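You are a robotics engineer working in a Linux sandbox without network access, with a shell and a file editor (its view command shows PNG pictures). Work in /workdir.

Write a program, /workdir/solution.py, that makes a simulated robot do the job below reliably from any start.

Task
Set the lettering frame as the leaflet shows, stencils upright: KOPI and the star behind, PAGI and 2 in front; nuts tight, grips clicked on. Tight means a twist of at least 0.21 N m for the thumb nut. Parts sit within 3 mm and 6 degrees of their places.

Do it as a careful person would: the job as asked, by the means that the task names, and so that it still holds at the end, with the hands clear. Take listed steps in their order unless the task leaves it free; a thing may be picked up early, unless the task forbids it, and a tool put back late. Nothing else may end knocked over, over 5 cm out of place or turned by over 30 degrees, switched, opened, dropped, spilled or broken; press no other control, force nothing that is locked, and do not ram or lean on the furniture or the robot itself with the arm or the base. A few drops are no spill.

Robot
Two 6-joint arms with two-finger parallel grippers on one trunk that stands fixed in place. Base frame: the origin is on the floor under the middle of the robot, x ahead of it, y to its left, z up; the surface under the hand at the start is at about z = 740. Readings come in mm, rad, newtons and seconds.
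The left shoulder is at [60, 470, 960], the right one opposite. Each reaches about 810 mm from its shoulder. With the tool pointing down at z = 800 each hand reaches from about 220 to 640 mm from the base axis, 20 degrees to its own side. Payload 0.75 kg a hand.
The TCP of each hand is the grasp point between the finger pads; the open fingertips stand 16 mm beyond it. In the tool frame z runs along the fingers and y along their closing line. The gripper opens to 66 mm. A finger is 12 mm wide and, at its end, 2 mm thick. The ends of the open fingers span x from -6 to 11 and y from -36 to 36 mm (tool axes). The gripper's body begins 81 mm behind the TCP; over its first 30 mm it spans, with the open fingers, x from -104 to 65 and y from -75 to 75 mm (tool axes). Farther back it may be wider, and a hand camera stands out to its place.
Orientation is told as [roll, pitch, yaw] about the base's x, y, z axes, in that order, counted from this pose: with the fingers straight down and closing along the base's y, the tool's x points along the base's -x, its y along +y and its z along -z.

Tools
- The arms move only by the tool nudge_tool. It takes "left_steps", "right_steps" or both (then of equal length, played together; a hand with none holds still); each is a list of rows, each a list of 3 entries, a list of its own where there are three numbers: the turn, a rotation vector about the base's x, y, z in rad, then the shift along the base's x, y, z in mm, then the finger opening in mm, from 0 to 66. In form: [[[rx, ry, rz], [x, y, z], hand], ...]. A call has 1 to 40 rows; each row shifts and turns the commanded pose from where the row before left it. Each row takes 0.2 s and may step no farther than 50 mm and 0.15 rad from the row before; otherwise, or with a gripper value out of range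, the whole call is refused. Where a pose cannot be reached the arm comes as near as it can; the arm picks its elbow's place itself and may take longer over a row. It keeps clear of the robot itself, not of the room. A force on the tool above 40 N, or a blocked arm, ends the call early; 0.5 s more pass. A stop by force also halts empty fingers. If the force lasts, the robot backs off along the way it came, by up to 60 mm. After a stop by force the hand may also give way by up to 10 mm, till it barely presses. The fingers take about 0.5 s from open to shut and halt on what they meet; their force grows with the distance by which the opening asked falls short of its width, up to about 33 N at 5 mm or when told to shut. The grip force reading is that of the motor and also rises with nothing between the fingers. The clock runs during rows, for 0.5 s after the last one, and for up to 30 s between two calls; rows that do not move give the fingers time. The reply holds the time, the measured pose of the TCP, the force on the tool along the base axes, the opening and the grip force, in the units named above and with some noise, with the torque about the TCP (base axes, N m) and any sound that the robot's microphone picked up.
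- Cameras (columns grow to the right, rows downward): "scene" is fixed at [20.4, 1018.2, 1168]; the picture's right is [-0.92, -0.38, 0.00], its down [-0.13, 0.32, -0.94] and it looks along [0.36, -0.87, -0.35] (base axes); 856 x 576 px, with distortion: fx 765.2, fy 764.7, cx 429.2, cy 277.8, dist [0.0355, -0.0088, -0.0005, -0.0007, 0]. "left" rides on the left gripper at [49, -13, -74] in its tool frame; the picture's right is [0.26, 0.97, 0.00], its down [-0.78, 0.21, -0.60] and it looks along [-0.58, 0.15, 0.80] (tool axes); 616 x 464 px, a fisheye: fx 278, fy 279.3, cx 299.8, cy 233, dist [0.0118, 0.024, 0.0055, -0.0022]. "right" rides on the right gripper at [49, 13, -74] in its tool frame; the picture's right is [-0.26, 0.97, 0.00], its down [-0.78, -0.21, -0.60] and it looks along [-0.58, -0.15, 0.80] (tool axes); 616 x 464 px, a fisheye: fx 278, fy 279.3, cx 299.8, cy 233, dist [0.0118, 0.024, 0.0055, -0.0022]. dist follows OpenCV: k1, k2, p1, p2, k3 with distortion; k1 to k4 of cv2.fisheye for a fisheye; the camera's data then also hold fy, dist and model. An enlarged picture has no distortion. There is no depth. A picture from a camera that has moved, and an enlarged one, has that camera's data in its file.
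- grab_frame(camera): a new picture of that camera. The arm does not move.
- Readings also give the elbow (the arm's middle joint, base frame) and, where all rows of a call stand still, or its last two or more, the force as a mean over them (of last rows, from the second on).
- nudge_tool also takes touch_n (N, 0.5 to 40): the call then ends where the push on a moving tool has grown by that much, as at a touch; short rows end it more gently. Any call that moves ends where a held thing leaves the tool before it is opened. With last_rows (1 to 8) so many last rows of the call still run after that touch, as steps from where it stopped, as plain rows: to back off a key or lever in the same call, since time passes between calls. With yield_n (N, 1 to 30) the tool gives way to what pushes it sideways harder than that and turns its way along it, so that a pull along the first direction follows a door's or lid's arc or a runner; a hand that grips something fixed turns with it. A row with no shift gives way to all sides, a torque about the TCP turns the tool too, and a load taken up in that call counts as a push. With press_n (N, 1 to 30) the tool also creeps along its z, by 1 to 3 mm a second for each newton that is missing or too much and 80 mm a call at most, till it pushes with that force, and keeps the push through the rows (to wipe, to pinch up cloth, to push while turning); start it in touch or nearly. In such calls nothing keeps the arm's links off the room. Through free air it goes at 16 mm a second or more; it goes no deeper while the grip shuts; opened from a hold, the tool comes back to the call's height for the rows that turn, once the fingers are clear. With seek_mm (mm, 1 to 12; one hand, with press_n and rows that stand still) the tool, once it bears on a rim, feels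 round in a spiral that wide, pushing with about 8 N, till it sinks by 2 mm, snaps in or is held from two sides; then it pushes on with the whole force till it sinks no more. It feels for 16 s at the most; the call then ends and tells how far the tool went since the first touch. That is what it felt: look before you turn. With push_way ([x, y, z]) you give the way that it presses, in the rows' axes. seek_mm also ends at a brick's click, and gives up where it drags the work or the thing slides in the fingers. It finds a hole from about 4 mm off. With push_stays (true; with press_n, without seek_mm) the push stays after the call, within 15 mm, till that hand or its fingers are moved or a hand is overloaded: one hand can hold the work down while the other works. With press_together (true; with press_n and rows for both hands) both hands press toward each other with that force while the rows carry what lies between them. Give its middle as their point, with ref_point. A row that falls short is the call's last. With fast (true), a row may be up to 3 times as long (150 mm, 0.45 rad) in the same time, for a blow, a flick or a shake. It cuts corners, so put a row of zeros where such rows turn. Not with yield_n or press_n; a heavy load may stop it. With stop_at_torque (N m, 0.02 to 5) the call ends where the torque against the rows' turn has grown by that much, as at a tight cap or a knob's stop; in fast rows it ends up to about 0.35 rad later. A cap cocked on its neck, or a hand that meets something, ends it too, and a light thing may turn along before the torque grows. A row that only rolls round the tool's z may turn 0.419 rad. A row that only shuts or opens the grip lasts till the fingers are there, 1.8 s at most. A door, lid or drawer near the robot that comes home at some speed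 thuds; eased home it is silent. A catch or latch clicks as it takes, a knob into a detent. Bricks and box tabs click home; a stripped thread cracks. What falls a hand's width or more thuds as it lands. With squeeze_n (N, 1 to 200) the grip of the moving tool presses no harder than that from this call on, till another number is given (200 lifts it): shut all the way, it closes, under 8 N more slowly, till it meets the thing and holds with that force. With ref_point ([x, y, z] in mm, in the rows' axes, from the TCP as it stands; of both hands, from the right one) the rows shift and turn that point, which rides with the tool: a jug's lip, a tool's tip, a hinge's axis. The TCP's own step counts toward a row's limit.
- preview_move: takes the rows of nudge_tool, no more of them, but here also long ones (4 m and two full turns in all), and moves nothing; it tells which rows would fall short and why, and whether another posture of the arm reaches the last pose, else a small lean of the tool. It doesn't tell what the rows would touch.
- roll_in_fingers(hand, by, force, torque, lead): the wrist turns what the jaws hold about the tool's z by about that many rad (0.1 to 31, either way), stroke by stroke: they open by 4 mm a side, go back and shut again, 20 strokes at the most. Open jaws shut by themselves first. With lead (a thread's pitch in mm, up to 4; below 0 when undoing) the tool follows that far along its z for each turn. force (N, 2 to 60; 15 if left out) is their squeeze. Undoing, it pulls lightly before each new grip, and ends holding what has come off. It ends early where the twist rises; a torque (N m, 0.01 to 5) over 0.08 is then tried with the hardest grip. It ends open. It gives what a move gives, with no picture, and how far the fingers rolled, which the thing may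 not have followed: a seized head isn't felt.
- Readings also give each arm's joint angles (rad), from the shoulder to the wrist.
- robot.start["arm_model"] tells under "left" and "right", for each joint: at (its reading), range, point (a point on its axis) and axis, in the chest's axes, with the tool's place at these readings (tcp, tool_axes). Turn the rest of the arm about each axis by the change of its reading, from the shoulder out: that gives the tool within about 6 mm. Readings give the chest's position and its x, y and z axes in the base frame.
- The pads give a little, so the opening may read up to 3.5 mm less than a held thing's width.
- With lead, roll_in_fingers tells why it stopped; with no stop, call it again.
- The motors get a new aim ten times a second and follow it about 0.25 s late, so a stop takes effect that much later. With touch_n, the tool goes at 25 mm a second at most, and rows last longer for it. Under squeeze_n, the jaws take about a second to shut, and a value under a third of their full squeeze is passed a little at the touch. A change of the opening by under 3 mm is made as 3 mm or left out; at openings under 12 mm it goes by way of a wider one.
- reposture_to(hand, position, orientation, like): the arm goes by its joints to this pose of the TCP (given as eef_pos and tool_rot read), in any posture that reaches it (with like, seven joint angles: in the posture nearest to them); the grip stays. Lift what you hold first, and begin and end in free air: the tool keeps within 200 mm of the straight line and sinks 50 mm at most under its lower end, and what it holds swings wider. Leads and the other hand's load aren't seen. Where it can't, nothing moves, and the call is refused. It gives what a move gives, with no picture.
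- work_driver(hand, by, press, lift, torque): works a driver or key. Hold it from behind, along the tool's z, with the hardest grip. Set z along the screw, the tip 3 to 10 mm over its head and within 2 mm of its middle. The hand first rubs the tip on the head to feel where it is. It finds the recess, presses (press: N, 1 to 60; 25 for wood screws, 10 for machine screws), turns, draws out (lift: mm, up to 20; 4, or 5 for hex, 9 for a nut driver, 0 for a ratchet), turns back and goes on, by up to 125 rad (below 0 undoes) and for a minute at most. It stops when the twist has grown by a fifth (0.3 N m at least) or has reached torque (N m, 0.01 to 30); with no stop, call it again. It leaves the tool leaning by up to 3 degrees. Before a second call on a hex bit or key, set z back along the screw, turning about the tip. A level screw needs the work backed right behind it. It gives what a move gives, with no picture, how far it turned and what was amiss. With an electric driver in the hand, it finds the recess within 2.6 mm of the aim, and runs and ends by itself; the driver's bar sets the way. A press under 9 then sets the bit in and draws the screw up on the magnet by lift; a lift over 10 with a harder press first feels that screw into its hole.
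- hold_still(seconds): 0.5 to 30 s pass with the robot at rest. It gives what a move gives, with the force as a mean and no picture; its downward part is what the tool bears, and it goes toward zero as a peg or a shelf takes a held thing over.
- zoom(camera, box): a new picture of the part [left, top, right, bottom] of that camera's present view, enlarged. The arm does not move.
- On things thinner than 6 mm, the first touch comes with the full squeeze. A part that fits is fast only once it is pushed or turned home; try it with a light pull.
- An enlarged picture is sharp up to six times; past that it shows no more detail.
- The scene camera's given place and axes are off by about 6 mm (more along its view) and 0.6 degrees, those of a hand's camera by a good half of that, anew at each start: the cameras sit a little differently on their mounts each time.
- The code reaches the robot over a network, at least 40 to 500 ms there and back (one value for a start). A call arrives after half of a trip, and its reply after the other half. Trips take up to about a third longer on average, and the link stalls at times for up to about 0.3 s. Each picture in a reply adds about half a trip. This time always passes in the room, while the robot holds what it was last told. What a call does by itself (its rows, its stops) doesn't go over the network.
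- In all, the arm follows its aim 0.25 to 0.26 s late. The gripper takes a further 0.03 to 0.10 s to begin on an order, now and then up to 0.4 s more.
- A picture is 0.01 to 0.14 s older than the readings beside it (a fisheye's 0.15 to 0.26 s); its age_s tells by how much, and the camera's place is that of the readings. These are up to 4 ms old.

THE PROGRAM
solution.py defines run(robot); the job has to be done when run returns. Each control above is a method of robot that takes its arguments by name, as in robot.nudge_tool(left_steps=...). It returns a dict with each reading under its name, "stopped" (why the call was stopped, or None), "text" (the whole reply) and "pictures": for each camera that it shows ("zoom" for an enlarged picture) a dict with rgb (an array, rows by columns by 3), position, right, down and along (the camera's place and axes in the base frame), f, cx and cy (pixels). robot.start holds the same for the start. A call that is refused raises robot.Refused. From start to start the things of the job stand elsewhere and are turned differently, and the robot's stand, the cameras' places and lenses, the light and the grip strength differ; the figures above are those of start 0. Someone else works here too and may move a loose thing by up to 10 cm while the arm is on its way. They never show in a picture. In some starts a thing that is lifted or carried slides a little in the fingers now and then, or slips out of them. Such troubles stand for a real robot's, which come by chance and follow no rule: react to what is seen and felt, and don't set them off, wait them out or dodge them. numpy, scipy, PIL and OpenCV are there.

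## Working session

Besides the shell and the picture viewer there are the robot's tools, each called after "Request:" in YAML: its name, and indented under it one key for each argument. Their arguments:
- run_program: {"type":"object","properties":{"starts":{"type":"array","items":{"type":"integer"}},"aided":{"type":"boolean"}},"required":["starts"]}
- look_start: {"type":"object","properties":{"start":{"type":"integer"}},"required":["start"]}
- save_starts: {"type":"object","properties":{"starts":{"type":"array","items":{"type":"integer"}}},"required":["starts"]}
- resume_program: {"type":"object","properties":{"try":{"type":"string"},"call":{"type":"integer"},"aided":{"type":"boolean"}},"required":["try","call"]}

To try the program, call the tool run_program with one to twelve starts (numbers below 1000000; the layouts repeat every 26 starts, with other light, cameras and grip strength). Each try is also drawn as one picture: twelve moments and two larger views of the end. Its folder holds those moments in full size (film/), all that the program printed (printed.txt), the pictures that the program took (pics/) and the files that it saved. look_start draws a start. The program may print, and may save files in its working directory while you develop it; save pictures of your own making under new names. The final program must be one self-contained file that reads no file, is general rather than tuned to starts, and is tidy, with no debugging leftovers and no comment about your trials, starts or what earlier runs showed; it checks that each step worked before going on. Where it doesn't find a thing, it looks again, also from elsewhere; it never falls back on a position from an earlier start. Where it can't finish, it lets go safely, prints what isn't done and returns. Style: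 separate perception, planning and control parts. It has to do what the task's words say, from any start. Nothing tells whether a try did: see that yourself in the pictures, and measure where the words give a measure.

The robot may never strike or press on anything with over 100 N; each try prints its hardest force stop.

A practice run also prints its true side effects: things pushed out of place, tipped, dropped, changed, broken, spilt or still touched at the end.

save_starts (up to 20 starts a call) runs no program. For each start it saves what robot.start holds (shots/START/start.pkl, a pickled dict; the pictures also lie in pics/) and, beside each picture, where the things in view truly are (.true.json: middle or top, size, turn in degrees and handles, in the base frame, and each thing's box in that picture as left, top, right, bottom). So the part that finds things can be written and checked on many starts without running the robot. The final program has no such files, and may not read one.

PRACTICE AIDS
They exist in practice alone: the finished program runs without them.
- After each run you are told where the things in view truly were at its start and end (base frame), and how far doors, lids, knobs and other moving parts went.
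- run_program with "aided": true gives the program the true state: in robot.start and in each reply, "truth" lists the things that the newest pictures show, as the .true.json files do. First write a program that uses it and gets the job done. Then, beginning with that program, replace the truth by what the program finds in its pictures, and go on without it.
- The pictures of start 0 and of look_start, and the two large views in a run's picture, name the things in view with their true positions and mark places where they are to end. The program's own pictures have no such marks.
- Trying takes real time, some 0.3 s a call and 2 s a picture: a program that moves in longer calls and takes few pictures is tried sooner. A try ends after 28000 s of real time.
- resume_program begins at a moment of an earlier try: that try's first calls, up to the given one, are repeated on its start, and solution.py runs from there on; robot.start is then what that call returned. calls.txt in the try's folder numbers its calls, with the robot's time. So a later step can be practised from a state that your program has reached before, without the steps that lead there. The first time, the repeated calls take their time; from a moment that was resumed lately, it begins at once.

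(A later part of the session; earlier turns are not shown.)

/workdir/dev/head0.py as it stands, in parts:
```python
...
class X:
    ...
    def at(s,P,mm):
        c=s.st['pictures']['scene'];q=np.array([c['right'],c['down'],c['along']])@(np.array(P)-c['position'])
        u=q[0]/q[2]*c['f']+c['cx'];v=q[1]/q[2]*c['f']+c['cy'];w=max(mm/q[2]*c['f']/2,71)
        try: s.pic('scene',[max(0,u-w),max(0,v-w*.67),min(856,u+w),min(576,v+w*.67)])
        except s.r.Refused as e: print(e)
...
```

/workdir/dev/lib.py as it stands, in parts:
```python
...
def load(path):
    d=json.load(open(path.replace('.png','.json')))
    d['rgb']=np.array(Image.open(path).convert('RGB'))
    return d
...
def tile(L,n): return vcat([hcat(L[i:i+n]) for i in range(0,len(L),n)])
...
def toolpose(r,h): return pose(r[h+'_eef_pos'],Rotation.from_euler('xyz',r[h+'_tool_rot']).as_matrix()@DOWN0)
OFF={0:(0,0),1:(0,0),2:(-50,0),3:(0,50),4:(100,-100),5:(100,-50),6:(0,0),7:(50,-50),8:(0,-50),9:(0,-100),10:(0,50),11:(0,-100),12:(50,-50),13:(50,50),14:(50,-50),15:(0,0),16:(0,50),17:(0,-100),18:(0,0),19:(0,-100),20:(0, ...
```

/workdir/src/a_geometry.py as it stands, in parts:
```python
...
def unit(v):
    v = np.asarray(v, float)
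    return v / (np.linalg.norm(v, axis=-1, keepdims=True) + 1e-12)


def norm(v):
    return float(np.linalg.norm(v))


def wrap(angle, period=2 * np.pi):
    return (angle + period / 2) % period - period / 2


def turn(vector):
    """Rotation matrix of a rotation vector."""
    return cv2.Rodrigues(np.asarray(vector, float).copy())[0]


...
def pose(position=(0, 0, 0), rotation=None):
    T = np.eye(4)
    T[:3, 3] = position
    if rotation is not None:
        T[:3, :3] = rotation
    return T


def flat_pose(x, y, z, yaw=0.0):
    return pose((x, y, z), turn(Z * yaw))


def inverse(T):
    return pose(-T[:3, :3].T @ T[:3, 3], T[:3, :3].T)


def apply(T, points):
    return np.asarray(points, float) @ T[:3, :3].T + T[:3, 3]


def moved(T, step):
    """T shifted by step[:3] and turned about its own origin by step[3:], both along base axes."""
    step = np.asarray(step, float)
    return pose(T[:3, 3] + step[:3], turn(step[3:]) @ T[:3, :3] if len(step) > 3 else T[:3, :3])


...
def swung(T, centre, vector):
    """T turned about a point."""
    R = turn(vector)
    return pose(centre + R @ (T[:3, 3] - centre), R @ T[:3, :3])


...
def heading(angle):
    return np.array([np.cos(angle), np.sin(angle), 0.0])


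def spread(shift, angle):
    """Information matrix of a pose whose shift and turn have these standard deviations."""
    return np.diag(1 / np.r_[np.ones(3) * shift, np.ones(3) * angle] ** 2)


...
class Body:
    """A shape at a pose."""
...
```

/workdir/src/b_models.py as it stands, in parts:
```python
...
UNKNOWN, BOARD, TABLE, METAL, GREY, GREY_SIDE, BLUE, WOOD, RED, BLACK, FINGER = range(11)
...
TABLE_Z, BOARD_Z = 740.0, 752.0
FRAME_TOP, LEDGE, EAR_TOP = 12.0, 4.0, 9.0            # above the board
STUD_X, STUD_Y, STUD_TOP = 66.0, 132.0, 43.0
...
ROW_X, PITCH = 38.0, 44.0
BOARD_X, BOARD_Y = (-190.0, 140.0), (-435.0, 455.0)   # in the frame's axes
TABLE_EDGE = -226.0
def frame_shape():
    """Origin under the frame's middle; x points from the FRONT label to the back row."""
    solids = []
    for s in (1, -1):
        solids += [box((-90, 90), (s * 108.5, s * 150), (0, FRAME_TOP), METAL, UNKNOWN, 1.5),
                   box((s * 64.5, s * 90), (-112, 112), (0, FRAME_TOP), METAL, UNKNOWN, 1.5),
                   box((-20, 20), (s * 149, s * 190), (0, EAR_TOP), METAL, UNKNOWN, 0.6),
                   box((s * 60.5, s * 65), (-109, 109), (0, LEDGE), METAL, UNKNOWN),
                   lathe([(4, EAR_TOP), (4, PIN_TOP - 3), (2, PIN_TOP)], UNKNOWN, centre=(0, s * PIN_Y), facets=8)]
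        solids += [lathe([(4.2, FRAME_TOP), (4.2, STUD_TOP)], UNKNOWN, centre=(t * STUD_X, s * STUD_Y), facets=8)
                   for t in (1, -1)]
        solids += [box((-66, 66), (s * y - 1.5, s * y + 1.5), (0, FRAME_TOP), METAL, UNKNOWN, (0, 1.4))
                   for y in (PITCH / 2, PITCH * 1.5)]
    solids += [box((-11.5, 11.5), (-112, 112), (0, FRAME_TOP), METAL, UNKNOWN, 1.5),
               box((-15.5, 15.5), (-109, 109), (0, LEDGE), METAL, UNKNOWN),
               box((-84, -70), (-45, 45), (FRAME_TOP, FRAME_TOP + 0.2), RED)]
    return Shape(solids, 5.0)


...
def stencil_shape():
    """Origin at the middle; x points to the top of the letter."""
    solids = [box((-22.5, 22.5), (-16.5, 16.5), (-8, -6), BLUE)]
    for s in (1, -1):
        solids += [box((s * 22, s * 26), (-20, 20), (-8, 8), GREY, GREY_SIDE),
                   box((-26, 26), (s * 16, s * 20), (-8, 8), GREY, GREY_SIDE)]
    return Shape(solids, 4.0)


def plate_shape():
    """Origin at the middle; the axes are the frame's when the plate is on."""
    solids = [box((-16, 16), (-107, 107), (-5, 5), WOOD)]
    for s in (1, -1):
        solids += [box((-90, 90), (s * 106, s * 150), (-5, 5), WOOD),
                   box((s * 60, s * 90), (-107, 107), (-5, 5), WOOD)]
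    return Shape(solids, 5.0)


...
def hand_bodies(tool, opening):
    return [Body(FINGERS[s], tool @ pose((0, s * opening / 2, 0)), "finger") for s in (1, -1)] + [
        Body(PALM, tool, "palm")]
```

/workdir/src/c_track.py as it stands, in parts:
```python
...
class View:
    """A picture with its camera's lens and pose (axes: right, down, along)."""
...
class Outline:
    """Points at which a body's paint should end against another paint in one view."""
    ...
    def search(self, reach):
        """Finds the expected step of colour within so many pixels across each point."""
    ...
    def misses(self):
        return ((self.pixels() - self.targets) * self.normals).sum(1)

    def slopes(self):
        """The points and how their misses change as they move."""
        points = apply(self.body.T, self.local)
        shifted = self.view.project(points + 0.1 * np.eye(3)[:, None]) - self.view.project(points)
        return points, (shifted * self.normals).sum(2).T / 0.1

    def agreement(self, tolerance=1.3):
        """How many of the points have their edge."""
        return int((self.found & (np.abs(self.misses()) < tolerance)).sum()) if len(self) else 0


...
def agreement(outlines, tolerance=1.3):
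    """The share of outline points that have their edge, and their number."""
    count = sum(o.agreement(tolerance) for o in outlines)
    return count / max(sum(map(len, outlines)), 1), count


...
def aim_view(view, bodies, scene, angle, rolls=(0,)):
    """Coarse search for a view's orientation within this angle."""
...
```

View /workdir/dev/a.png

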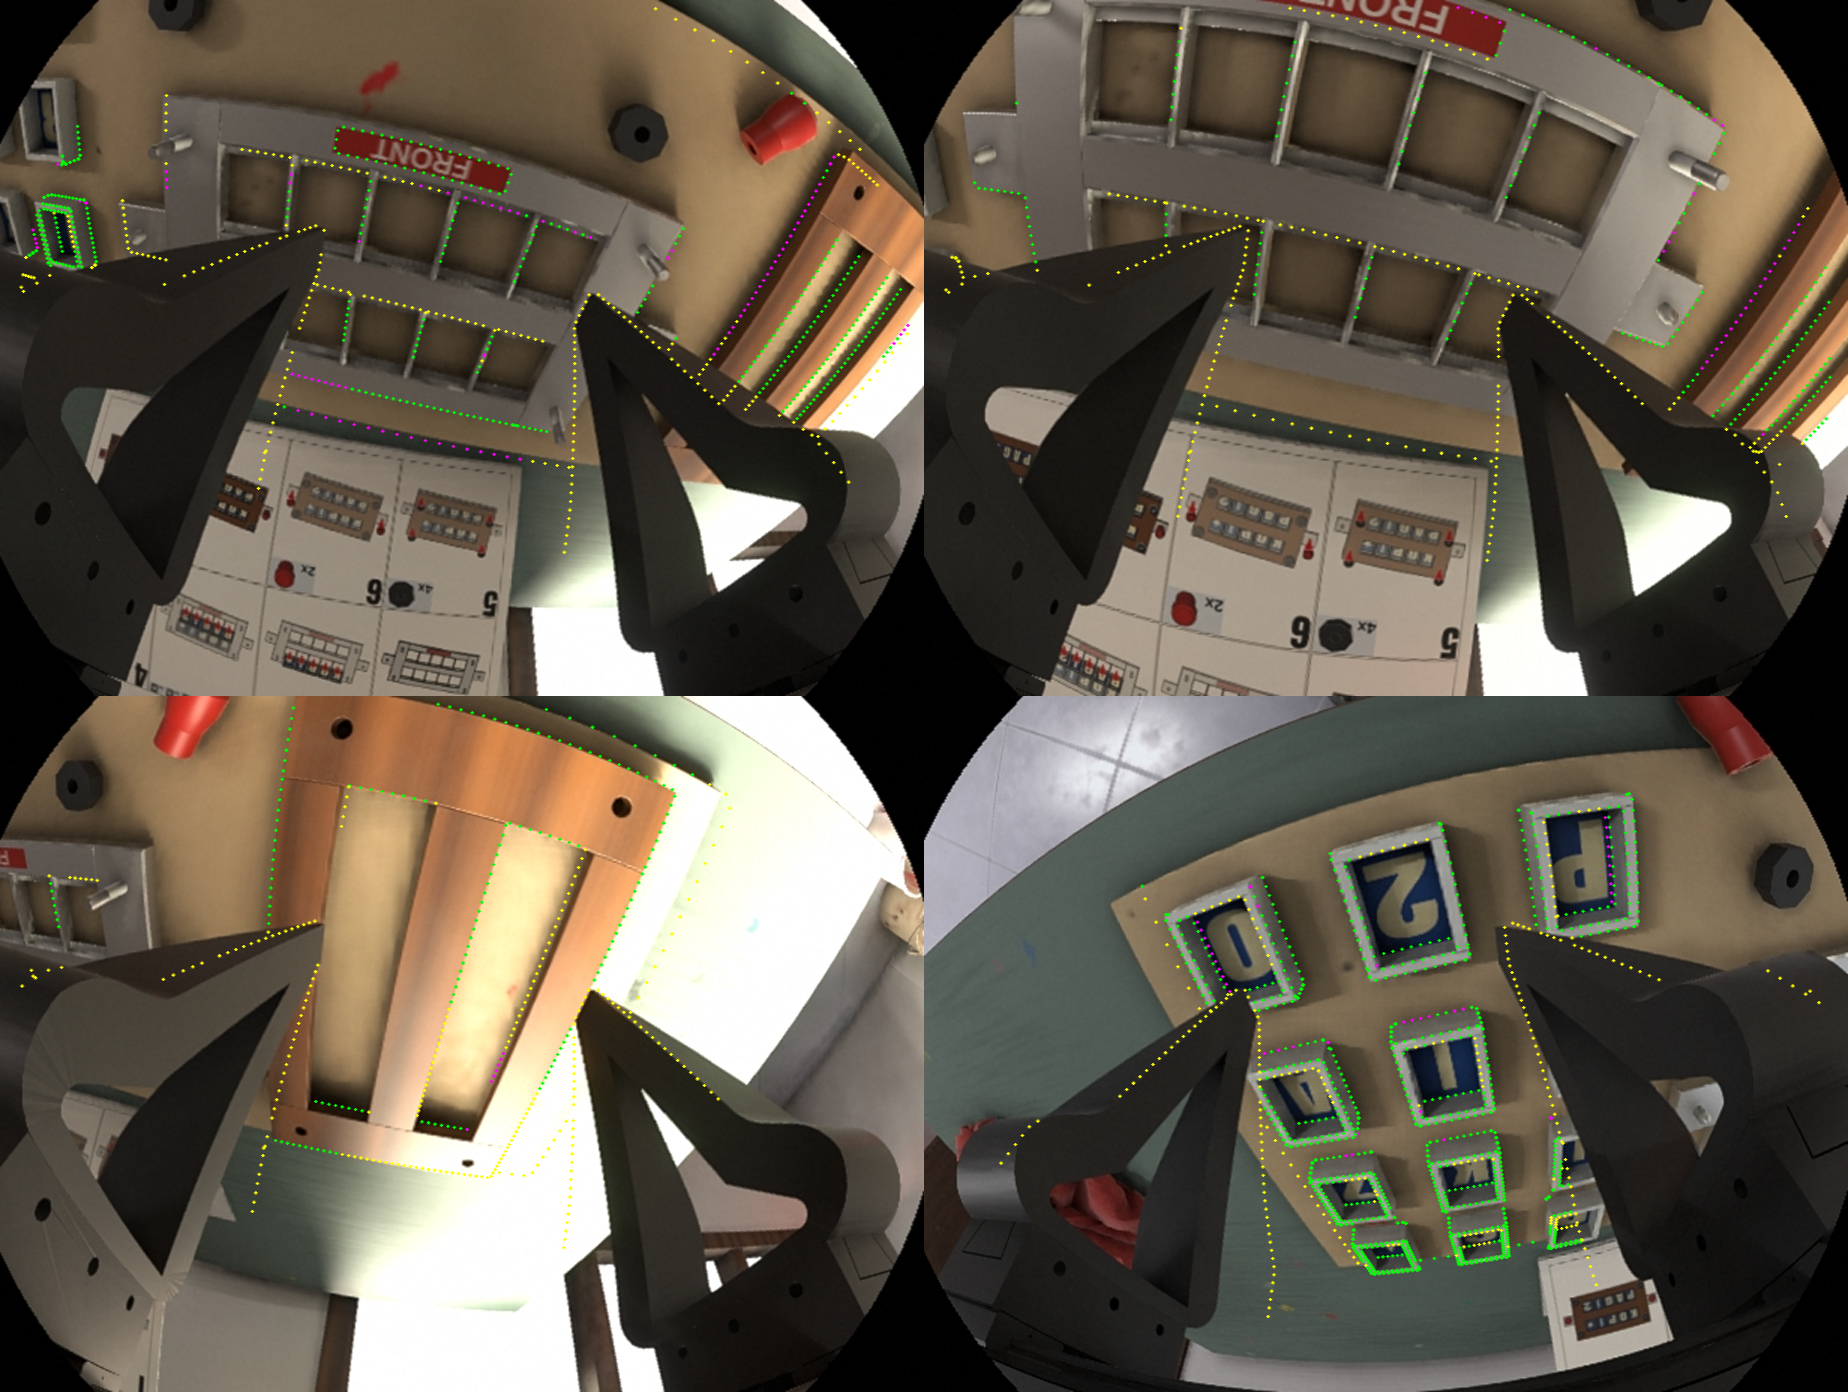

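```bash
cd /workdir; cat > src/e_kinematics.py <<'E'


# =====================================================================================
# Planning: kinematics
# =====================================================================================

TOOL_DOWN = np.diag([-1.0, 1.0, -1.0])


def tool_axes(yaw, tilt=0.0, lean=0.0):
    """Fingers down and closing along heading(yaw + 90 deg), then tilted about the closing line.

    A positive tilt swings the fingertips toward heading(yaw) and lowers the camera's side;
    lean then swings them sideways, toward heading(yaw + 90 deg).
    """
    return turn(Z * yaw) @ turn(X * lean) @ turn(-Y * tilt) @ TOOL_DOWN


class Kinematics:
    """One arm's chain: waist, shoulder, elbow and a roll-pitch-roll wrist."""

    def __init__(self, model, chest):
        used = [i for i, (low, high) in enumerate(model["range"]) if high > low]
        self.used = used
        self.rest = np.array(model["at"])[used]
        self.limits = np.array(model["range"])[used]
        self.points = np.array(model["point"])[used] + chest
        self.axes = unit(np.array(model["axis"])[used])
        u, _, v = np.linalg.svd(np.array(model["tool_axes"]).T)
        self.rest_tool = pose(np.array(model["tcp"]) + chest, u @ v)
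        self.shoulder, elbow, wrist = self.points[1], self.points[2], self.points[4]
        self.upper, self.fore = norm(elbow - self.shoulder), norm(wrist - elbow)
        self.wrist_in_tool = apply(inverse(self.rest_tool), wrist)
        rise = np.arccos((elbow - self.shoulder)[2] / self.upper)
        self.shoulder_zero = rise - self.rest[1]
        self.elbow_zero = np.arccos((wrist - elbow)[2] / self.fore) - rise - self.rest[2]
        self.waist_zero = np.arctan2(*(wrist - self.shoulder)[1::-1]) - self.axes[0, 2] * self.rest[0]

    def forward(self, q):
        """The tool's pose, and the Jacobian of its shift and turn."""
        T, axes, points = np.eye(4), [], []
        for axis, point, angle in zip(self.axes, self.points, np.asarray(q) - self.rest):
            axes.append(T[:3, :3] @ axis)
            points.append(apply(T, point))
            T = T @ swung(np.eye(4), point, axis * angle)
        T = T @ self.rest_tool
        return T, np.c_[np.cross(axes, T[:3, 3] - np.array(points)), axes].T

    def spare_reach(self, T):
        """How much farther out, level, the wrist could go from this pose."""
        offset = apply(T, self.wrist_in_tool) - self.shoulder
        lowest = self.limits[1, 1] + self.shoulder_zero
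        bend = self.limits[2, 0] + self.elbow_zero
        longest = norm((self.upper + self.fore * np.cos(bend), self.fore * np.sin(bend)))
        drop = self.upper * np.cos(lowest) - offset[2]
        if drop > -self.fore * np.cos(lowest + bend):
            farthest = self.upper * np.sin(lowest) + np.sqrt(max(self.fore ** 2 - drop ** 2, 0))
        else:
            farthest = np.sqrt(max(longest ** 2 - offset[2] ** 2, 0))
        return farthest - norm(offset[:2])

    def solve(self, T):
        """Joint angles, elbow up and wrist bent down, for a pose within reach."""
        offset = apply(T, self.wrist_in_tool) - self.shoulder
        azimuth, span = np.arctan2(offset[1], offset[0]), norm(offset)
        bend = np.arccos(np.clip((span ** 2 - self.upper ** 2 - self.fore ** 2) / (2 * self.upper * self.fore), -1, 1))
        rise = np.arccos(offset[2] / span) - np.arctan2(self.fore * np.sin(bend), self.upper + self.fore * np.cos(bend))
        across = heading(azimuth + np.pi / 2)
        forearm = heading(azimuth) * np.sin(rise + bend) + Z * np.cos(rise + bend)
        hinge = np.cross(forearm, T[:3, 2])
        pitch = np.arctan2(norm(hinge), forearm @ T[:3, 2])
        hand = np.sign(self.axes[0, 2])
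        twist = np.arctan2(np.cross(across, hinge) @ forearm, across @ hinge)
        roll = np.arctan2(np.cross(hinge, T[:3, 1]) @ T[:3, 2], hinge @ T[:3, 1])
        return np.array([hand * wrap(azimuth - self.waist_zero), rise - self.shoulder_zero, bend - self.elbow_zero,
                         hand * twist, pitch, hand * roll])

    def spare_turn(self, T):
        """The least room that the wrist's joints have left, its stretched pose counting as a limit."""
        q = self.solve(T)
        return min(1.75 - abs(q[3]), self.limits[4, 1] - q[4], q[4] - 0.2, self.limits[5, 1] - abs(q[5]))
E
cat > /tmp/a.py <<'E'
exec(open('dev/lib.py').read())
d=pickle.load(open('shots/0/start.pkl','rb'))
L=pickle.load(open('runs/004_start0/log.pkl','rb'))
for e in L:
    h=e['h'];k=Kinematics(d['arm_model'][h],np.array(d['chest position']))
    q=np.array(e['read'][h+'_joint angles'])[k.used];T=toolpose(e['read'],h)
    print(h,q,k.solve(T)-q,gap(k.forward(q)[0],T)[:3],round(k.spare_reach(T)),e['read']['chest position'])
print(k.wrist_in_tool,k.shoulder_zero,k.elbow_zero,k.waist_zero)
for z in (775,797):
  print([ (t,round(k.spare_reach(pose((60+700,-470,z),tool_axes(0,t*DEG)))+700)) for t in range(0,70,5)])
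E
python3 /tmp/a.py
cat > dev/head1.py <<'E'
import pickle
LOG=[]
class Dev:
    def __init__(s,robot):
        s.r=robot;st=dict(robot.start);s.last=st;s.st=st
        s.k={h:Kinematics(st['arm_model'][h],np.array(st['chest position'])) for h in ('left','right')}
        s.cmd={h:s.read(h) for h in s.k}
    def read(s,h): return pose(s.last[h+'_eef_pos'],Rotation.from_euler('xyz',s.last[h+'_tool_rot']).as_matrix()@TOOL_DOWN)
    def go(s,h,T,o=66,v=40,still=1,**kw):
        g=gap(T,s.cmd[h]);n=int(max(norm(g[:3])/v,norm(g[3:])/.14))+1
        rows=[[list(g[3:]/n),list(g[:3]/n),o]]*n+[[[0,0,0],[0,0,0],o]]*still
        r=s.r.nudge_tool(**{h+'_steps':rows},**kw)
        s.cmd[h]=T;s.last=r
        LOG.append(dict(h=h,cmd=T,read={k:v for k,v in r.items() if k!='pictures'}))
        if r['stopped']: print(r['stopped'])
        return r
    def pic(s,h,box=None):
        r=s.r.grab_frame(camera=h) if box is None else s.r.zoom(camera=h,box=[int(b) for b in box])
        p=list(r['pictures'].values())[0]
        LOG.append(dict(h=h,pic=p,cmd=s.cmd.get(h),read={k:v for k,v in s.last.items() if k!='pictures'}))
    def save(s): pickle.dump(LOG,open('log.pkl','wb'))
E
cat src/a_* src/b_* src/c_* src/e_* dev/head1.py > solution.py; cat >> solution.py <<'E'
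def run(robot):
    x=Dev(robot)
    pl=[t for t in robot.start['truth'] if t['name']=='clamp plate'][0]['centre'];ox,oy=pl[0]-471,pl[1]-485
    rng=np.random.default_rng(int(ox+oy+500))
    home={'left':pose((330,380,1000),tool_axes(0)),'right':pose((330,-380,1000),tool_axes(0))}
    x.go('right',home['right'])
    for h,N in (('left',22),('right',14)):
        k=x.k[h];n=0;P=[]
        while n<N:
            p=np.array([rng.uniform(380,570)+ox,(rng.uniform(30,330) if h=='left' else rng.uniform(-230,30))+oy,rng.uniform(835,900)])
            az=np.arctan2(*(p-k.shoulder)[1::-1]);tilt=rng.choice([0,0,15,30,42])*DEG
            T=pose(p,tool_axes(az+rng.uniform(-1,1)*(1.5 if tilt==0 else .9),tilt))
            if k.spare_reach(T)<12 or k.spare_turn(T)<.15: continue
            n+=1;P.append(T)
        for i,T in enumerate(P):
            o=[66,40,30,50,20,66][i%6]
            x.go(h,T,o);x.pic(h)
            if i%3==0:
                d=rng.normal(size=6)*[8,8,4,.03,.03,.03]
                x.go(h,moved(T,d),o,still=0);x.go(h,T,o);x.pic(h)
            if i%4==1: x.pic(h,[130,40,470,300])
        x.go(h,home[h])
    x.save()
E
```

```text
left [0.66 0.45 1.48 0.   1.22 0.66] [-0. -0.  0. -0.  0.  0.] [ 0.26 -0.36 -0.03] 123 [0.3, -0.0, 959.8]
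left [0.79 0.69 1.21 0.   1.25 0.79] [ 0. -0.  0. -0. -0.  0.] [ 0.31 -0.13 -0.33] 78 [0.3, -0.0, 959.8]
left [0.47 0.37 1.77 0.01 1.01 0.47] [ 0. -0.  0. -0.  0.  0.] [ 0.36 -0.16 -0.04] 182 [0.3, -0.0, 959.8]
left [0.57 0.69 1.23 0.01 1.22 0.56] [ 0. -0.  0.  0. -0.  0.] [ 0.31  0.08 -0.09] 80 [0.3, -0.0, 959.8]
left [0.49 0.26 2.02 0.01 0.87 0.48] [ 0. -0.  0. -0. -0.  0.] [ 0.53 -0.11 -0.06] 239 [0.3, -0.0, 959.8]
left [-0.05  0.08  2.04  0.02  1.04 -0.06] [ 0. -0.  0.  0.  0.  0.] [ 0.33  0.56 -0.4 ] 249 [0.3, -0.0, 959.8]
left [-0.06 -0.04  2.34  0.02  0.85 -0.08] [-0. -0.  0. -0.  0.  0.] [ 0.39 -0.28 -0.3 ] 327 [0.3, -0.0, 959.8]
left [-0.04  0.42  1.67  0.02  1.06 -0.05] [ 0. -0.  0. -0. -0.  0.] [ 0.38  0.35 -0.31] 160 [0.3, -0.0, 959.8]
left [ 0.44  0.28  1.77 -0.01  1.11  1.64] [ 0.  0.  0. -0.  0.  0.] [0.59 0.09 0.49] 184 [0.3, -0.0, 959.8]
left [ 0.65  0.46  1.47  0.02  1.24 -0.55] [-0. -0.  0.  0. -0.  0.] [-0.05 -0.05 -0.7 ] 120 [0.3, -0.0, 959.8]
left [0.65 0.46 1.47 0.01 1.22 0.65] [-0. -0.  0. -0. -0. -0.] [-0.06 -0.35 -0.71] 122 [0.3, -0.0, 959.8]
left [0.65 0.46 1.47 0.01 1.22 0.65] [-0. -0.  0.  0.  0. -0.] [-0.06 -0.35 -0.71] 122 [0.3, -0.0, 959.8]
right [0.74 0.41 1.53 0.01 1.2  0.73] [-0. -0.  0. -0.  0. -0.] [ 0.28  0.3  -0.15] 133 [0.3, -0.0, 959.8]
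right [0.81 0.42 1.77 0.01 0.97 0.81] [ 0. -0.  0. -0. -0.  0.] [-0.17  0.01 -0.16] 179 [0.3, -0.0, 959.8]
right [0.63 0.7  1.26 0.01 1.19 0.63] [ 0.  0.  0. -0.  0.  0.] [ 0.76 -0.45  0.24] 84 [0.3, -0.0, 959.8]
[  -0.07   -0.   -199.73] 0.19589003291451795 -0.1957876151992377 -2.8144069920577053e-05
[(0, 601), (5, 618), (10, 635), (15, 652), (20, 668), (25, 683), (30, 697), (35, 709), (40, 720), (45, 730), (50, 737), (55, 742), (60, 745), (65, 745)]
[(0, 602), (5, 620), (10, 637), (15, 654), (20, 670), (25, 686), (30, 700), (35, 714), (40, 726), (45, 736), (50, 744), (55, 751), (60, 755), (65, 756)]
```

Request:
run_program:
  starts: [26,7,4]
  aided: true

```text
start 26: the program ran to its end; ended at 120 s after 124 calls; force stops 0; side effects: none; picture: runs/007_start26/film.png
truly, at the start (base frame, mm): letter k stencil middle [513.0, -162.0, 760.0], turned -90.0 degrees; letter o stencil middle [347.0, -234.0, 760.0], turned -90.0 degrees; letter p stencil middle [596.0, -90.0, 760.0], turned -90.0 degrees; letter i stencil middle [430.0, -162.0, 760.0], turned -90.0 degrees; star stencil middle [596.0, -234.0, 760.0], turned -90.0 degrees; letter p stencil middle [347.0, -90.0, 760.0], turned -90.0 degrees; letter a stencil middle [430.0, -234.0, 760.0], turned -90.0 degrees; letter g stencil middle [596.0, -162.0, 760.0], turned -90.0 degrees; letter i stencil middle [513.0, -90.0, 760.0], turned -90.0 degrees; number two stencil middle [347.0, -162.0, 760.0], turned -90.0 degrees; clamp plate middle [471.0, 485.0, 765.0], turned 0.0 degrees; thumb nut middle [292.0, 61.0, 750.0], turned -146.0 degrees; thumb nut middle [290.0, 230.0, 754.0], turned 89.0 degrees; thumb nut middle [376.0, 261.0, 760.0], turned -26.0 degrees; thumb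 nut middle [362.0, 16.0, 760.0], turned -115.0 degrees; lifting grip middle [337.0, 339.0, 765.0], turned -30.0 degrees
truly, at the end (base frame, mm): letter k stencil middle [513.0, -162.0, 760.0], turned -90.0 degrees; letter o stencil middle [347.0, -234.0, 760.0], turned -90.0 degrees; letter p stencil middle [596.0, -90.0, 760.0], turned -90.0 degrees; letter i stencil middle [430.0, -162.0, 760.0], turned -90.0 degrees; star stencil middle [596.0, -234.0, 760.0], turned -90.0 degrees; letter p stencil middle [347.0, -90.0, 760.0], turned -90.0 degrees; letter a stencil middle [430.0, -234.0, 760.0], turned -90.0 degrees; letter g stencil middle [596.0, -162.0, 760.0], turned -90.0 degrees; letter i stencil middle [513.0, -90.0, 760.0], turned -90.0 degrees; number two stencil middle [347.0, -162.0, 760.0], turned -90.0 degrees; clamp plate middle [471.0, 485.0, 765.0], turned 0.0 degrees; thumb nut middle [292.0, 61.0, 750.0], turned -146.0 degrees; thumb nut middle [290.0, 230.0, 754.0], turned 89.0 degrees; thumb nut middle [376.0, 261.0, 760.0], turned -26.0 degrees; thumb nut middle [362.0, 16.0, 760.0], turned -115.0 degrees; lifting grip middle [337.0, 339.0, 765.0], turned -30.0 degrees

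start 7: the program ran to its end; ended at 118 s after 124 calls; force stops 0; side effects: none; picture: runs/007_start7/film.png
truly, at the start (base frame, mm): letter k stencil middle [563.0, -212.0, 760.0], turned -90.0 degrees; letter o stencil middle [397.0, -284.0, 760.0], turned -90.0 degrees; letter p stencil middle [646.0, -140.0, 760.0], turned -90.0 degrees; letter i stencil middle [474.0, -228.0, 760.0], turned 90.0 degrees; star stencil middle [658.0, -302.0, 760.0], turned -167.0 degrees; letter p stencil middle [397.0, -140.0, 760.0], turned -90.0 degrees; letter a stencil middle [480.0, -284.0, 760.0], turned -90.0 degrees; letter g stencil middle [646.0, -212.0, 760.0], turned -90.0 degrees; letter i stencil middle [563.0, -140.0, 760.0], turned -90.0 degrees; number two stencil middle [397.0, -212.0, 760.0], turned -90.0 degrees; clamp plate middle [521.0, 435.0, 765.0], turned 0.0 degrees; thumb nut middle [418.0, 242.0, 760.0], turned 95.0 degrees; thumb nut middle [344.0, 65.0, 751.0], turned 17.0 degrees; thumb nut middle [421.0, 105.0, 760.0], turned 39.0 degrees; thumb nut middle [381.0, 161.0, 760.0], turned -49.0 degrees; lifting grip middle [323.0, 222.0, 760.0], turned -154.0 degrees
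truly, at the end (base frame, mm): letter k stencil middle [563.0, -212.0, 760.0], turned -90.0 degrees; letter o stencil middle [397.0, -284.0, 760.0], turned -90.0 degrees; letter p stencil middle [646.0, -140.0, 760.0], turned -90.0 degrees; letter i stencil middle [474.0, -228.0, 760.0], turned 90.0 degrees; star stencil middle [658.0, -302.0, 760.0], turned -167.0 degrees; letter p stencil middle [397.0, -140.0, 760.0], turned -90.0 degrees; letter a stencil middle [480.0, -284.0, 760.0], turned -90.0 degrees; letter g stencil middle [646.0, -212.0, 760.0], turned -90.0 degrees; letter i stencil middle [563.0, -140.0, 760.0], turned -90.0 degrees; number two stencil middle [397.0, -212.0, 760.0], turned -90.0 degrees; clamp plate middle [521.0, 435.0, 765.0], turned 0.0 degrees; thumb nut middle [344.0, 65.0, 751.0], turned 17.0 degrees; thumb nut middle [421.0, 105.0, 760.0], turned 39.0 degrees; thumb nut middle [381.0, 161.0, 760.0], turned -49.0 degrees; lifting grip middle [323.0, 222.0, 760.0], turned -154.0 degrees; lifting grip middle [377.0, -16.0, 765.0], turned -35.0 degrees

start 4: the program ran to its end; ended at 108 s after 124 calls; force stops 0; side effects: none; picture: runs/007_start4/film.png
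truly, at the start (base frame, mm): letter k stencil middle [613.0, -262.0, 760.0], turned -90.0 degrees; letter o stencil middle [447.0, -334.0, 760.0], turned -90.0 degrees; letter p stencil middle [696.0, -190.0, 760.0], turned -90.0 degrees; letter i stencil middle [530.0, -262.0, 760.0], turned -90.0 degrees; star stencil middle [701.0, -324.0, 760.0], turned -173.0 degrees; letter p stencil middle [447.0, -190.0, 760.0], turned -90.0 degrees; letter a stencil middle [530.0, -334.0, 760.0], turned -90.0 degrees; letter g stencil middle [696.0, -262.0, 760.0], turned -90.0 degrees; letter i stencil middle [613.0, -190.0, 760.0], turned -90.0 degrees; number two stencil middle [447.0, -262.0, 760.0], turned -90.0 degrees; clamp plate middle [571.0, 385.0, 765.0], turned 0.0 degrees; thumb nut middle [395.0, 159.0, 751.0], turned 111.0 degrees; thumb nut middle [458.0, 252.0, 760.0], turned -100.0 degrees; thumb nut middle [439.0, 100.0, 760.0], turned -29.0 degrees; thumb nut middle [436.0, -53.0, 760.0], turned 84.0 degrees; lifting grip middle [477.0, 150.0, 765.0], turned -2.0 degrees
truly, at the end (base frame, mm): letter k stencil middle [613.0, -262.0, 760.0], turned -90.0 degrees; letter o stencil middle [447.0, -334.0, 760.0], turned -90.0 degrees; letter p stencil middle [696.0, -190.0, 760.0], turned -90.0 degrees; letter i stencil middle [530.0, -262.0, 760.0], turned -90.0 degrees; star stencil middle [701.0, -324.0, 760.0], turned -173.0 degrees; letter p stencil middle [447.0, -190.0, 760.0], turned -90.0 degrees; letter a stencil middle [530.0, -334.0, 760.0], turned -90.0 degrees; letter g stencil middle [696.0, -262.0, 760.0], turned -90.0 degrees; letter i stencil middle [613.0, -190.0, 760.0], turned -90.0 degrees; number two stencil middle [447.0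, -262.0, 760.0], turned -90.0 degrees; clamp plate middle [571.0, 385.0, 765.0], turned 0.0 degrees; thumb nut middle [395.0, 159.0, 751.0], turned 111.0 degrees; thumb nut middle [458.0, 252.0, 760.0], turned -100.0 degrees; thumb nut middle [439.0, 100.0, 760.0], turned -29.0 degrees; thumb nut middle [436.0, -53.0, 760.0], turned 84.0 degrees; lifting grip middle [477.0, 150.0, 765.0], turned -2.0 degrees
```

```bash
cd /workdir; ls runs
```

```text
003_start0
004_start0
005_start4
006_start1
007_start26
007_start4
007_start7
```

```bash
cd /workdir; cat >> dev/lib.py <<'E'
def truth0(s):
    T={}
    for c in ['scene','left','right']:
        for t in json.load(open(f'/workdir/shots/{s%26}/pics/000_{c}.true.json'))['things']:
            T[(t['name'],tuple(t['centre']))]=t
    return list(T.values())
def scene0(s,F=(496,165)):
    ox,oy=OFF[s%26]
    T=flat_pose(F[0]+ox,F[1]+oy,752)
    B=[Body(FRAME,T,'frame'),Body(BENCH,T.copy(),'bench'),Body(PLATE,flat_pose(471+ox,485+oy,765,np.pi/2),'plate')]
    B+=[Body(STENCIL,flat_pose(*t['centre'],np.radians(t['yaw']+90)),t['name']) for t in truth0(s) if 'stencil' in t['name']]
    return B
E
cat > dev/bundle.py <<'E'
exec(open('/workdir/dev/lib.py').read())
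import scipy.sparse as sp, scipy.sparse.linalg as spl
items=[]
FC=(496,165)
for run,s in (('007_start26',26),('007_start7',7),('007_start4',4),('004_start0',0)):
    scene=scene0(s,FC)
    for e in pickle.load(open(f'runs/{run}/log.pkl','rb')):
        if 'pic' not in e: continue
        v=View(e['pic']);h=e['h'];tool=toolpose(e['read'],h);M=inverse(tool)@v.T;op=e['read'][h+'_opening']
        def sync(): v.hand=hand_bodies(v.T@inverse(M),op)
        sync()
        if v.fisheye: aim_view(v,scene,scene,6*DEG)
        else: v.T=prev.copy()
        sync();fit([(v,b) for b in scene],[(v,spread(8,4*DEG))],scene,(8,5));sync()
        o,c=fit([(v,b) for b in scene],[(v,spread(8,4*DEG))],scene,(4,2.5));sync()
        prev=v.T
        a,n=agreement(o)
        if a<.3 or n<100: print('skip',run,a,n);continue
        o=[Outline(v,b,scene) for b in scene];o=[x for x in o if len(x)]
        for x in o: x.search(5 if x.body.name not in('bench',) else 12)
        del v.looks,v.colour
        items.append((v,o))
keys={}
def key(k): return keys.setdefault(k,len(keys))
rows=[]
for v,os_ in items:
    for o in os_:
        sh=o.body.shape;nm=o.body.name if 'stencil' not in o.body.name else 'stencil'
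        idx=np.argmin(((o.local[:,None]-sh.points[None])**2).sum(-1),1);tg=sh.tangents[idx]
        K=-np.ones((len(o),3),int);S=np.zeros((len(o),3))
        for i in range(len(o)):
            for ax in range(3):
                if abs(tg[i,ax])>.5: continue
                val=o.local[i,ax];sym=ax<2 and nm!='bench' and not (nm=='frame' and o.local[i,2]>12.1 or (nm=='frame' and o.local[i,2]==12 and o.local[i,0]<-69 and o.local[i,0]>-85 and abs(o.local[i,1])<46))
                K[i,ax]=key((nm,'xyz'[ax],round(abs(val) if sym else val,1)));S[i,ax]=np.sign(val) if sym else 1
        o.K,o.S,o.base=K,S,o.local.copy();o.nm=nm
nP=len(keys)+2;P=np.zeros(nP);cnt=np.zeros(nP)
for it,scale in enumerate([4,3,2,1.5,1,1,.7,.7]):
    N=nP+6*len(items);H=np.zeros((N,N));g=np.zeros(N);cnt[:]=0
    for j,(v,os_) in enumerate(items):
        for o in os_:
            o.local=o.base+o.S*P[o.K]
            if o.nm in('frame',): o.local[:,:2]+=P[-2:]
            m=o.misses();pts,sl=o.slopes();w=o.found/(1+(m/scale)**2)**2
            J=np.zeros((len(m),nP+6));ll=sl@o.body.T[:3,:3]
            for ax in range(3): np.add.at(J,(np.arange(len(m)),o.K[:,ax]),ll[:,ax]*o.S[:,ax]);np.add.at(cnt,o.K[:,ax][o.K[:,ax]>=0],w[o.K[:,ax]>=0])
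            if o.nm=='frame': J[:,nP-2:nP]=ll[:,:2]
            J[:,nP:]=-np.c_[sl,np.cross(pts-v.at,sl)]
            ii=np.r_[np.arange(nP),nP+6*j+np.arange(6)]
            H[np.ix_(ii,ii)]+=J.T@(J*w[:,None]);g[ii]+=J.T@(m*w)
    pr=np.full(nP,1/.7**2)
    for k,i in keys.items():
        if k in(('bench','z',0.0),('stencil','z',8.0),('plate','z',5.0)): pr[i]=1e4
        if k[0]=='bench' and k[1]!='z': pr[i]=.01
    H[np.arange(nP),np.arange(nP)]+=pr;g[:nP]+=pr*P
    H[np.arange(nP,N),np.arange(nP,N)]+=np.tile([.01]*3+[100]*3,len(items))
    d=-np.linalg.solve(H,g);P+=d[:nP]
    for j,(v,_) in enumerate(items): v.T=moved(v.T,d[nP+6*j:nP+6*j+6])
for k in sorted(keys):
    i=keys[k]
    if cnt[i]>40: print(k[0],k[1],k[2],'->',round(k[2]+P[i],2),int(cnt[i]),end=' | ')
print('\nframe centre',np.array(FC)+P[-2:])
E
python3 dev/bundle.py
```

```text
skip 007_start7 0.13114754098360656 72
skip 007_start7 0.4594594594594595 85
skip 007_start7 0.2892561983471074 175
skip 007_start7 0.2922077922077922 180
skip 007_start7 0.276218611521418 187
skip 007_start7 0.11367127496159754 74
skip 007_start7 0.14451827242524917 87
skip 007_start7 0.19801980198019803 60
skip 007_start4 0.24793388429752067 150
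skip 007_start4 0.10248447204968944 33
skip 007_start4 0.652542372881356 77
skip 007_start4 0.22297297297297297 132
skip 007_start4 0.40336134453781514 96
skip 004_start0 0.3220338983050847 95
bench x -190.0 -> -190.04 978 | bench x 140.0 -> 140.16 2572 | bench y -435.0 -> -454.69 43 | bench y 455.0 -> 445.49 117 | bench z 0.0 -> 0.0 3710 | frame x -84.0 -> -85.11 724 | frame x -70.0 -> -71.24 722 | frame x 10.0 -> 10.67 362 | frame x 11.5 -> 14.79 238 | frame x 15.5 -> 17.98 242 | frame x 19.4 -> 19.04 154 | frame x 20.0 -> 19.99 338 | frame x 60.5 -> 59.95 912 | frame x 64.5 -> 62.82 216 | frame x 88.5 -> 87.76 2565 | frame x 90.0 -> 89.75 796 | frame y -45.0 -> -44.97 141 | frame y 20.5 -> 20.69 504 | frame y 21.9 -> 21.64 163 | frame y 22.1 -> 22.63 179 | frame y 23.5 -> 23.88 625 | frame y 45.0 -> 44.65 125 | frame y 64.5 -> 65.23 469 | frame y 65.9 -> 66.29 202 | frame y 66.1 -> 67.14 308 | frame y 67.5 -> 68.32 514 | frame y 108.5 -> 109.35 261 | frame y 110.0 -> 111.64 239 | frame y 148.5 -> 148.74 563 | frame y 150.0 -> 149.87 726 | frame y 189.4 -> 189.66 118 | frame y 190.0 -> 189.82 265 | frame z 4.0 -> 5.58 1155 | frame z 8.4 -> 9.83 603 | frame z 9.0 -> 10.89 273 | frame z 10.5 -> 10.8 2240 | frame z 10.6 -> 11.19 2114 | frame z 12.0 -> 13.06 5399 | frame z 12.2 -> 12.91 898 | plate x 16.0 -> 16.43 1559 | plate x 60.0 -> 61.45 1529 | plate x 90.0 -> 89.84 2347 | plate y 106.0 -> 105.98 154 | plate y 150.0 -> 150.13 384 | plate z -5.0 -> -4.18 3463 | plate z 5.0 -> 5.0 2431 | stencil x 22.0 -> 21.38 4607 | stencil x 22.5 -> 21.47 1157 | stencil x 26.0 -> 26.03 13735 | stencil y 16.0 -> 15.42 5919 | stencil y 16.5 -> 15.46 1086 | stencil y 20.0 -> 20.03 16048 | stencil z -8.0 -> -6.16 5825 | stencil z -6.0 -> -4.71 2243 | stencil z 8.0 -> 7.99 26631 | 
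frame centre [501.04 160.39]
```

```bash
cd /workdir; python3 - <<'E'
import re
s=open('src/b_models.py').read()
s=s.replace("FRAME_TOP, LEDGE, EAR_TOP = 12.0, 4.0, 9.0 ","FRAME_TOP, LEDGE, EAR_TOP = 13.0, 5.0, 10.0")
s=s.replace("BOARD_X, BOARD_Y = (-190.0, 140.0), (-435.0, 455.0)","BOARD_X, BOARD_Y = (-195.0, 135.0), (-435.0, 450.0)")
s=s.replace("(s * 108.5, s * 150), (0, FRAME_TOP), METAL, UNKNOWN, 1.5)","(s * 109.5, s * 150), (0, FRAME_TOP), METAL, UNKNOWN, 2)")
s=s.replace("(s * 64.5, s * 90), (-112, 112), (0, FRAME_TOP), METAL, UNKNOWN, 1.5)","(s * 65, s * 90), (-113, 113), (0, FRAME_TOP), METAL, UNKNOWN, 2)")
s=s.replace("(s * 60.5, s * 65), (-109, 109)","(s * 60, s * 66), (-110, 110)")
s=s.replace("box((-11.5, 11.5), (-112, 112), (0, FRAME_TOP), METAL, UNKNOWN, 1.5)","box((-12.5, 12.5), (-113, 113), (0, FRAME_TOP), METAL, UNKNOWN, 2)")
s=s.replace("box((-15.5, 15.5), (-109, 109)","box((-17.5, 17.5), (-110, 110)")
s=s.replace("(-84, -70)","(-85, -71)").replace("44.0\n","44.5\n")
s=s.replace("box((-22.5, 22.5), (-16.5, 16.5), (-8, -6), BLUE)","box((-22, 22), (-16, 16), (-8, -5), BLUE)")
s=s.replace("(s * 22, s * 26), (-20, 20), (-8, 8)","(s * 21.5, s * 26), (-20, 20), (-6.5, 8)").replace("(s * 16, s * 20), (-8, 8)","(s * 15.5, s * 20), (-6.5, 8)")
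s=s.replace("(-16, 16), (-107, 107)","(-16.5, 16.5), (-107, 107)").replace("(s * 60, s * 90), (-107, 107)","(s * 61.5, s * 90), (-107, 107)")
open('src/b_models.py','w').write(s)
E
sed -i 's/FC=(496,165)/FC=(501,160)/' dev/bundle.py; sed -i 's/F=(496,165)/F=(501,160)/' dev/lib.py; python3 dev/bundle.py
```

```text
skip 007_start7 0.18050541516245489 100
skip 007_start7 0.2807017543859649 128
skip 007_start7 0.423963133640553 92
skip 007_start7 0.2525083612040134 151
skip 007_start7 0.26218487394957984 156
skip 007_start7 0.275 165
skip 007_start7 0.11526479750778816 37
skip 007_start7 0.1611295681063123 97
skip 007_start7 0.17165354330708663 109
skip 007_start7 0.14168937329700274 52
skip 007_start4 0.277337559429477 175
skip 007_start4 0.1453900709219858 41
bench x -195.0 -> -195.02 1075 | bench x 135.0 -> 135.21 2651 | bench y -435.0 -> -449.69 117 | bench z 0.0 -> 0.0 3871 | frame x -85.0 -> -85.08 1009 | frame x -71.0 -> -71.17 956 | frame x 10.5 -> 10.68 473 | frame x 17.5 -> 18.02 1374 | frame x 19.4 -> 18.89 251 | frame x 20.0 -> 19.98 690 | frame x 60.0 -> 60.02 1772 | frame x 88.0 -> 87.83 2779 | frame x 90.0 -> 89.62 897 | frame y -148.0 -> -148.79 547 | frame y -111.5 -> -111.46 309 | frame y -66.8 -> -67.07 237 | frame y -66.6 -> -66.04 233 | frame y -45.0 -> -44.98 183 | frame y -22.4 -> -22.39 93 | frame y -22.2 -> -21.45 175 | frame y 20.8 -> 20.76 519 | frame y 22.4 -> 23.09 131 | frame y 23.8 -> 23.87 593 | frame y 45.0 -> 44.64 169 | frame y 65.2 -> 65.14 465 | frame y 66.8 -> 67.61 81 | frame y 68.2 -> 68.27 500 | frame y 109.5 -> 109.44 371 | frame y 148.0 -> 148.2 101 | frame y 150.0 -> 149.84 826 | frame y 189.4 -> 189.41 155 | frame y 190.0 -> 189.85 347 | frame z 5.0 -> 6.2 3146 | frame z 9.4 -> 9.94 1038 | frame z 10.0 -> 11.07 406 | frame z 11.0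 -> 10.92 2171 | frame z 11.6 -> 11.25 2078 | frame z 13.0 -> 13.05 6320 | frame z 13.2 -> 12.89 1176 | plate x 16.5 -> 16.46 1731 | plate x 61.5 -> 61.56 1699 | plate x 90.0 -> 89.92 2657 | plate y 106.0 -> 105.98 214 | plate y 150.0 -> 150.07 582 | plate z -5.0 -> -4.2 3809 | plate z 5.0 -> 5.0 2939 | stencil x 21.5 -> 21.4 4699 | stencil x 22.0 -> 21.43 1188 | stencil x 26.0 -> 26.04 14298 | stencil y 15.5 -> 15.43 6065 | stencil y 16.0 -> 15.44 1103 | stencil y 20.0 -> 20.04 16854 | stencil z -6.5 -> -6.05 6837 | stencil z -5.0 -> -4.65 2291 | stencil z 8.0 -> 8.0 26797 | 
frame centre [501.11 160.15]
```

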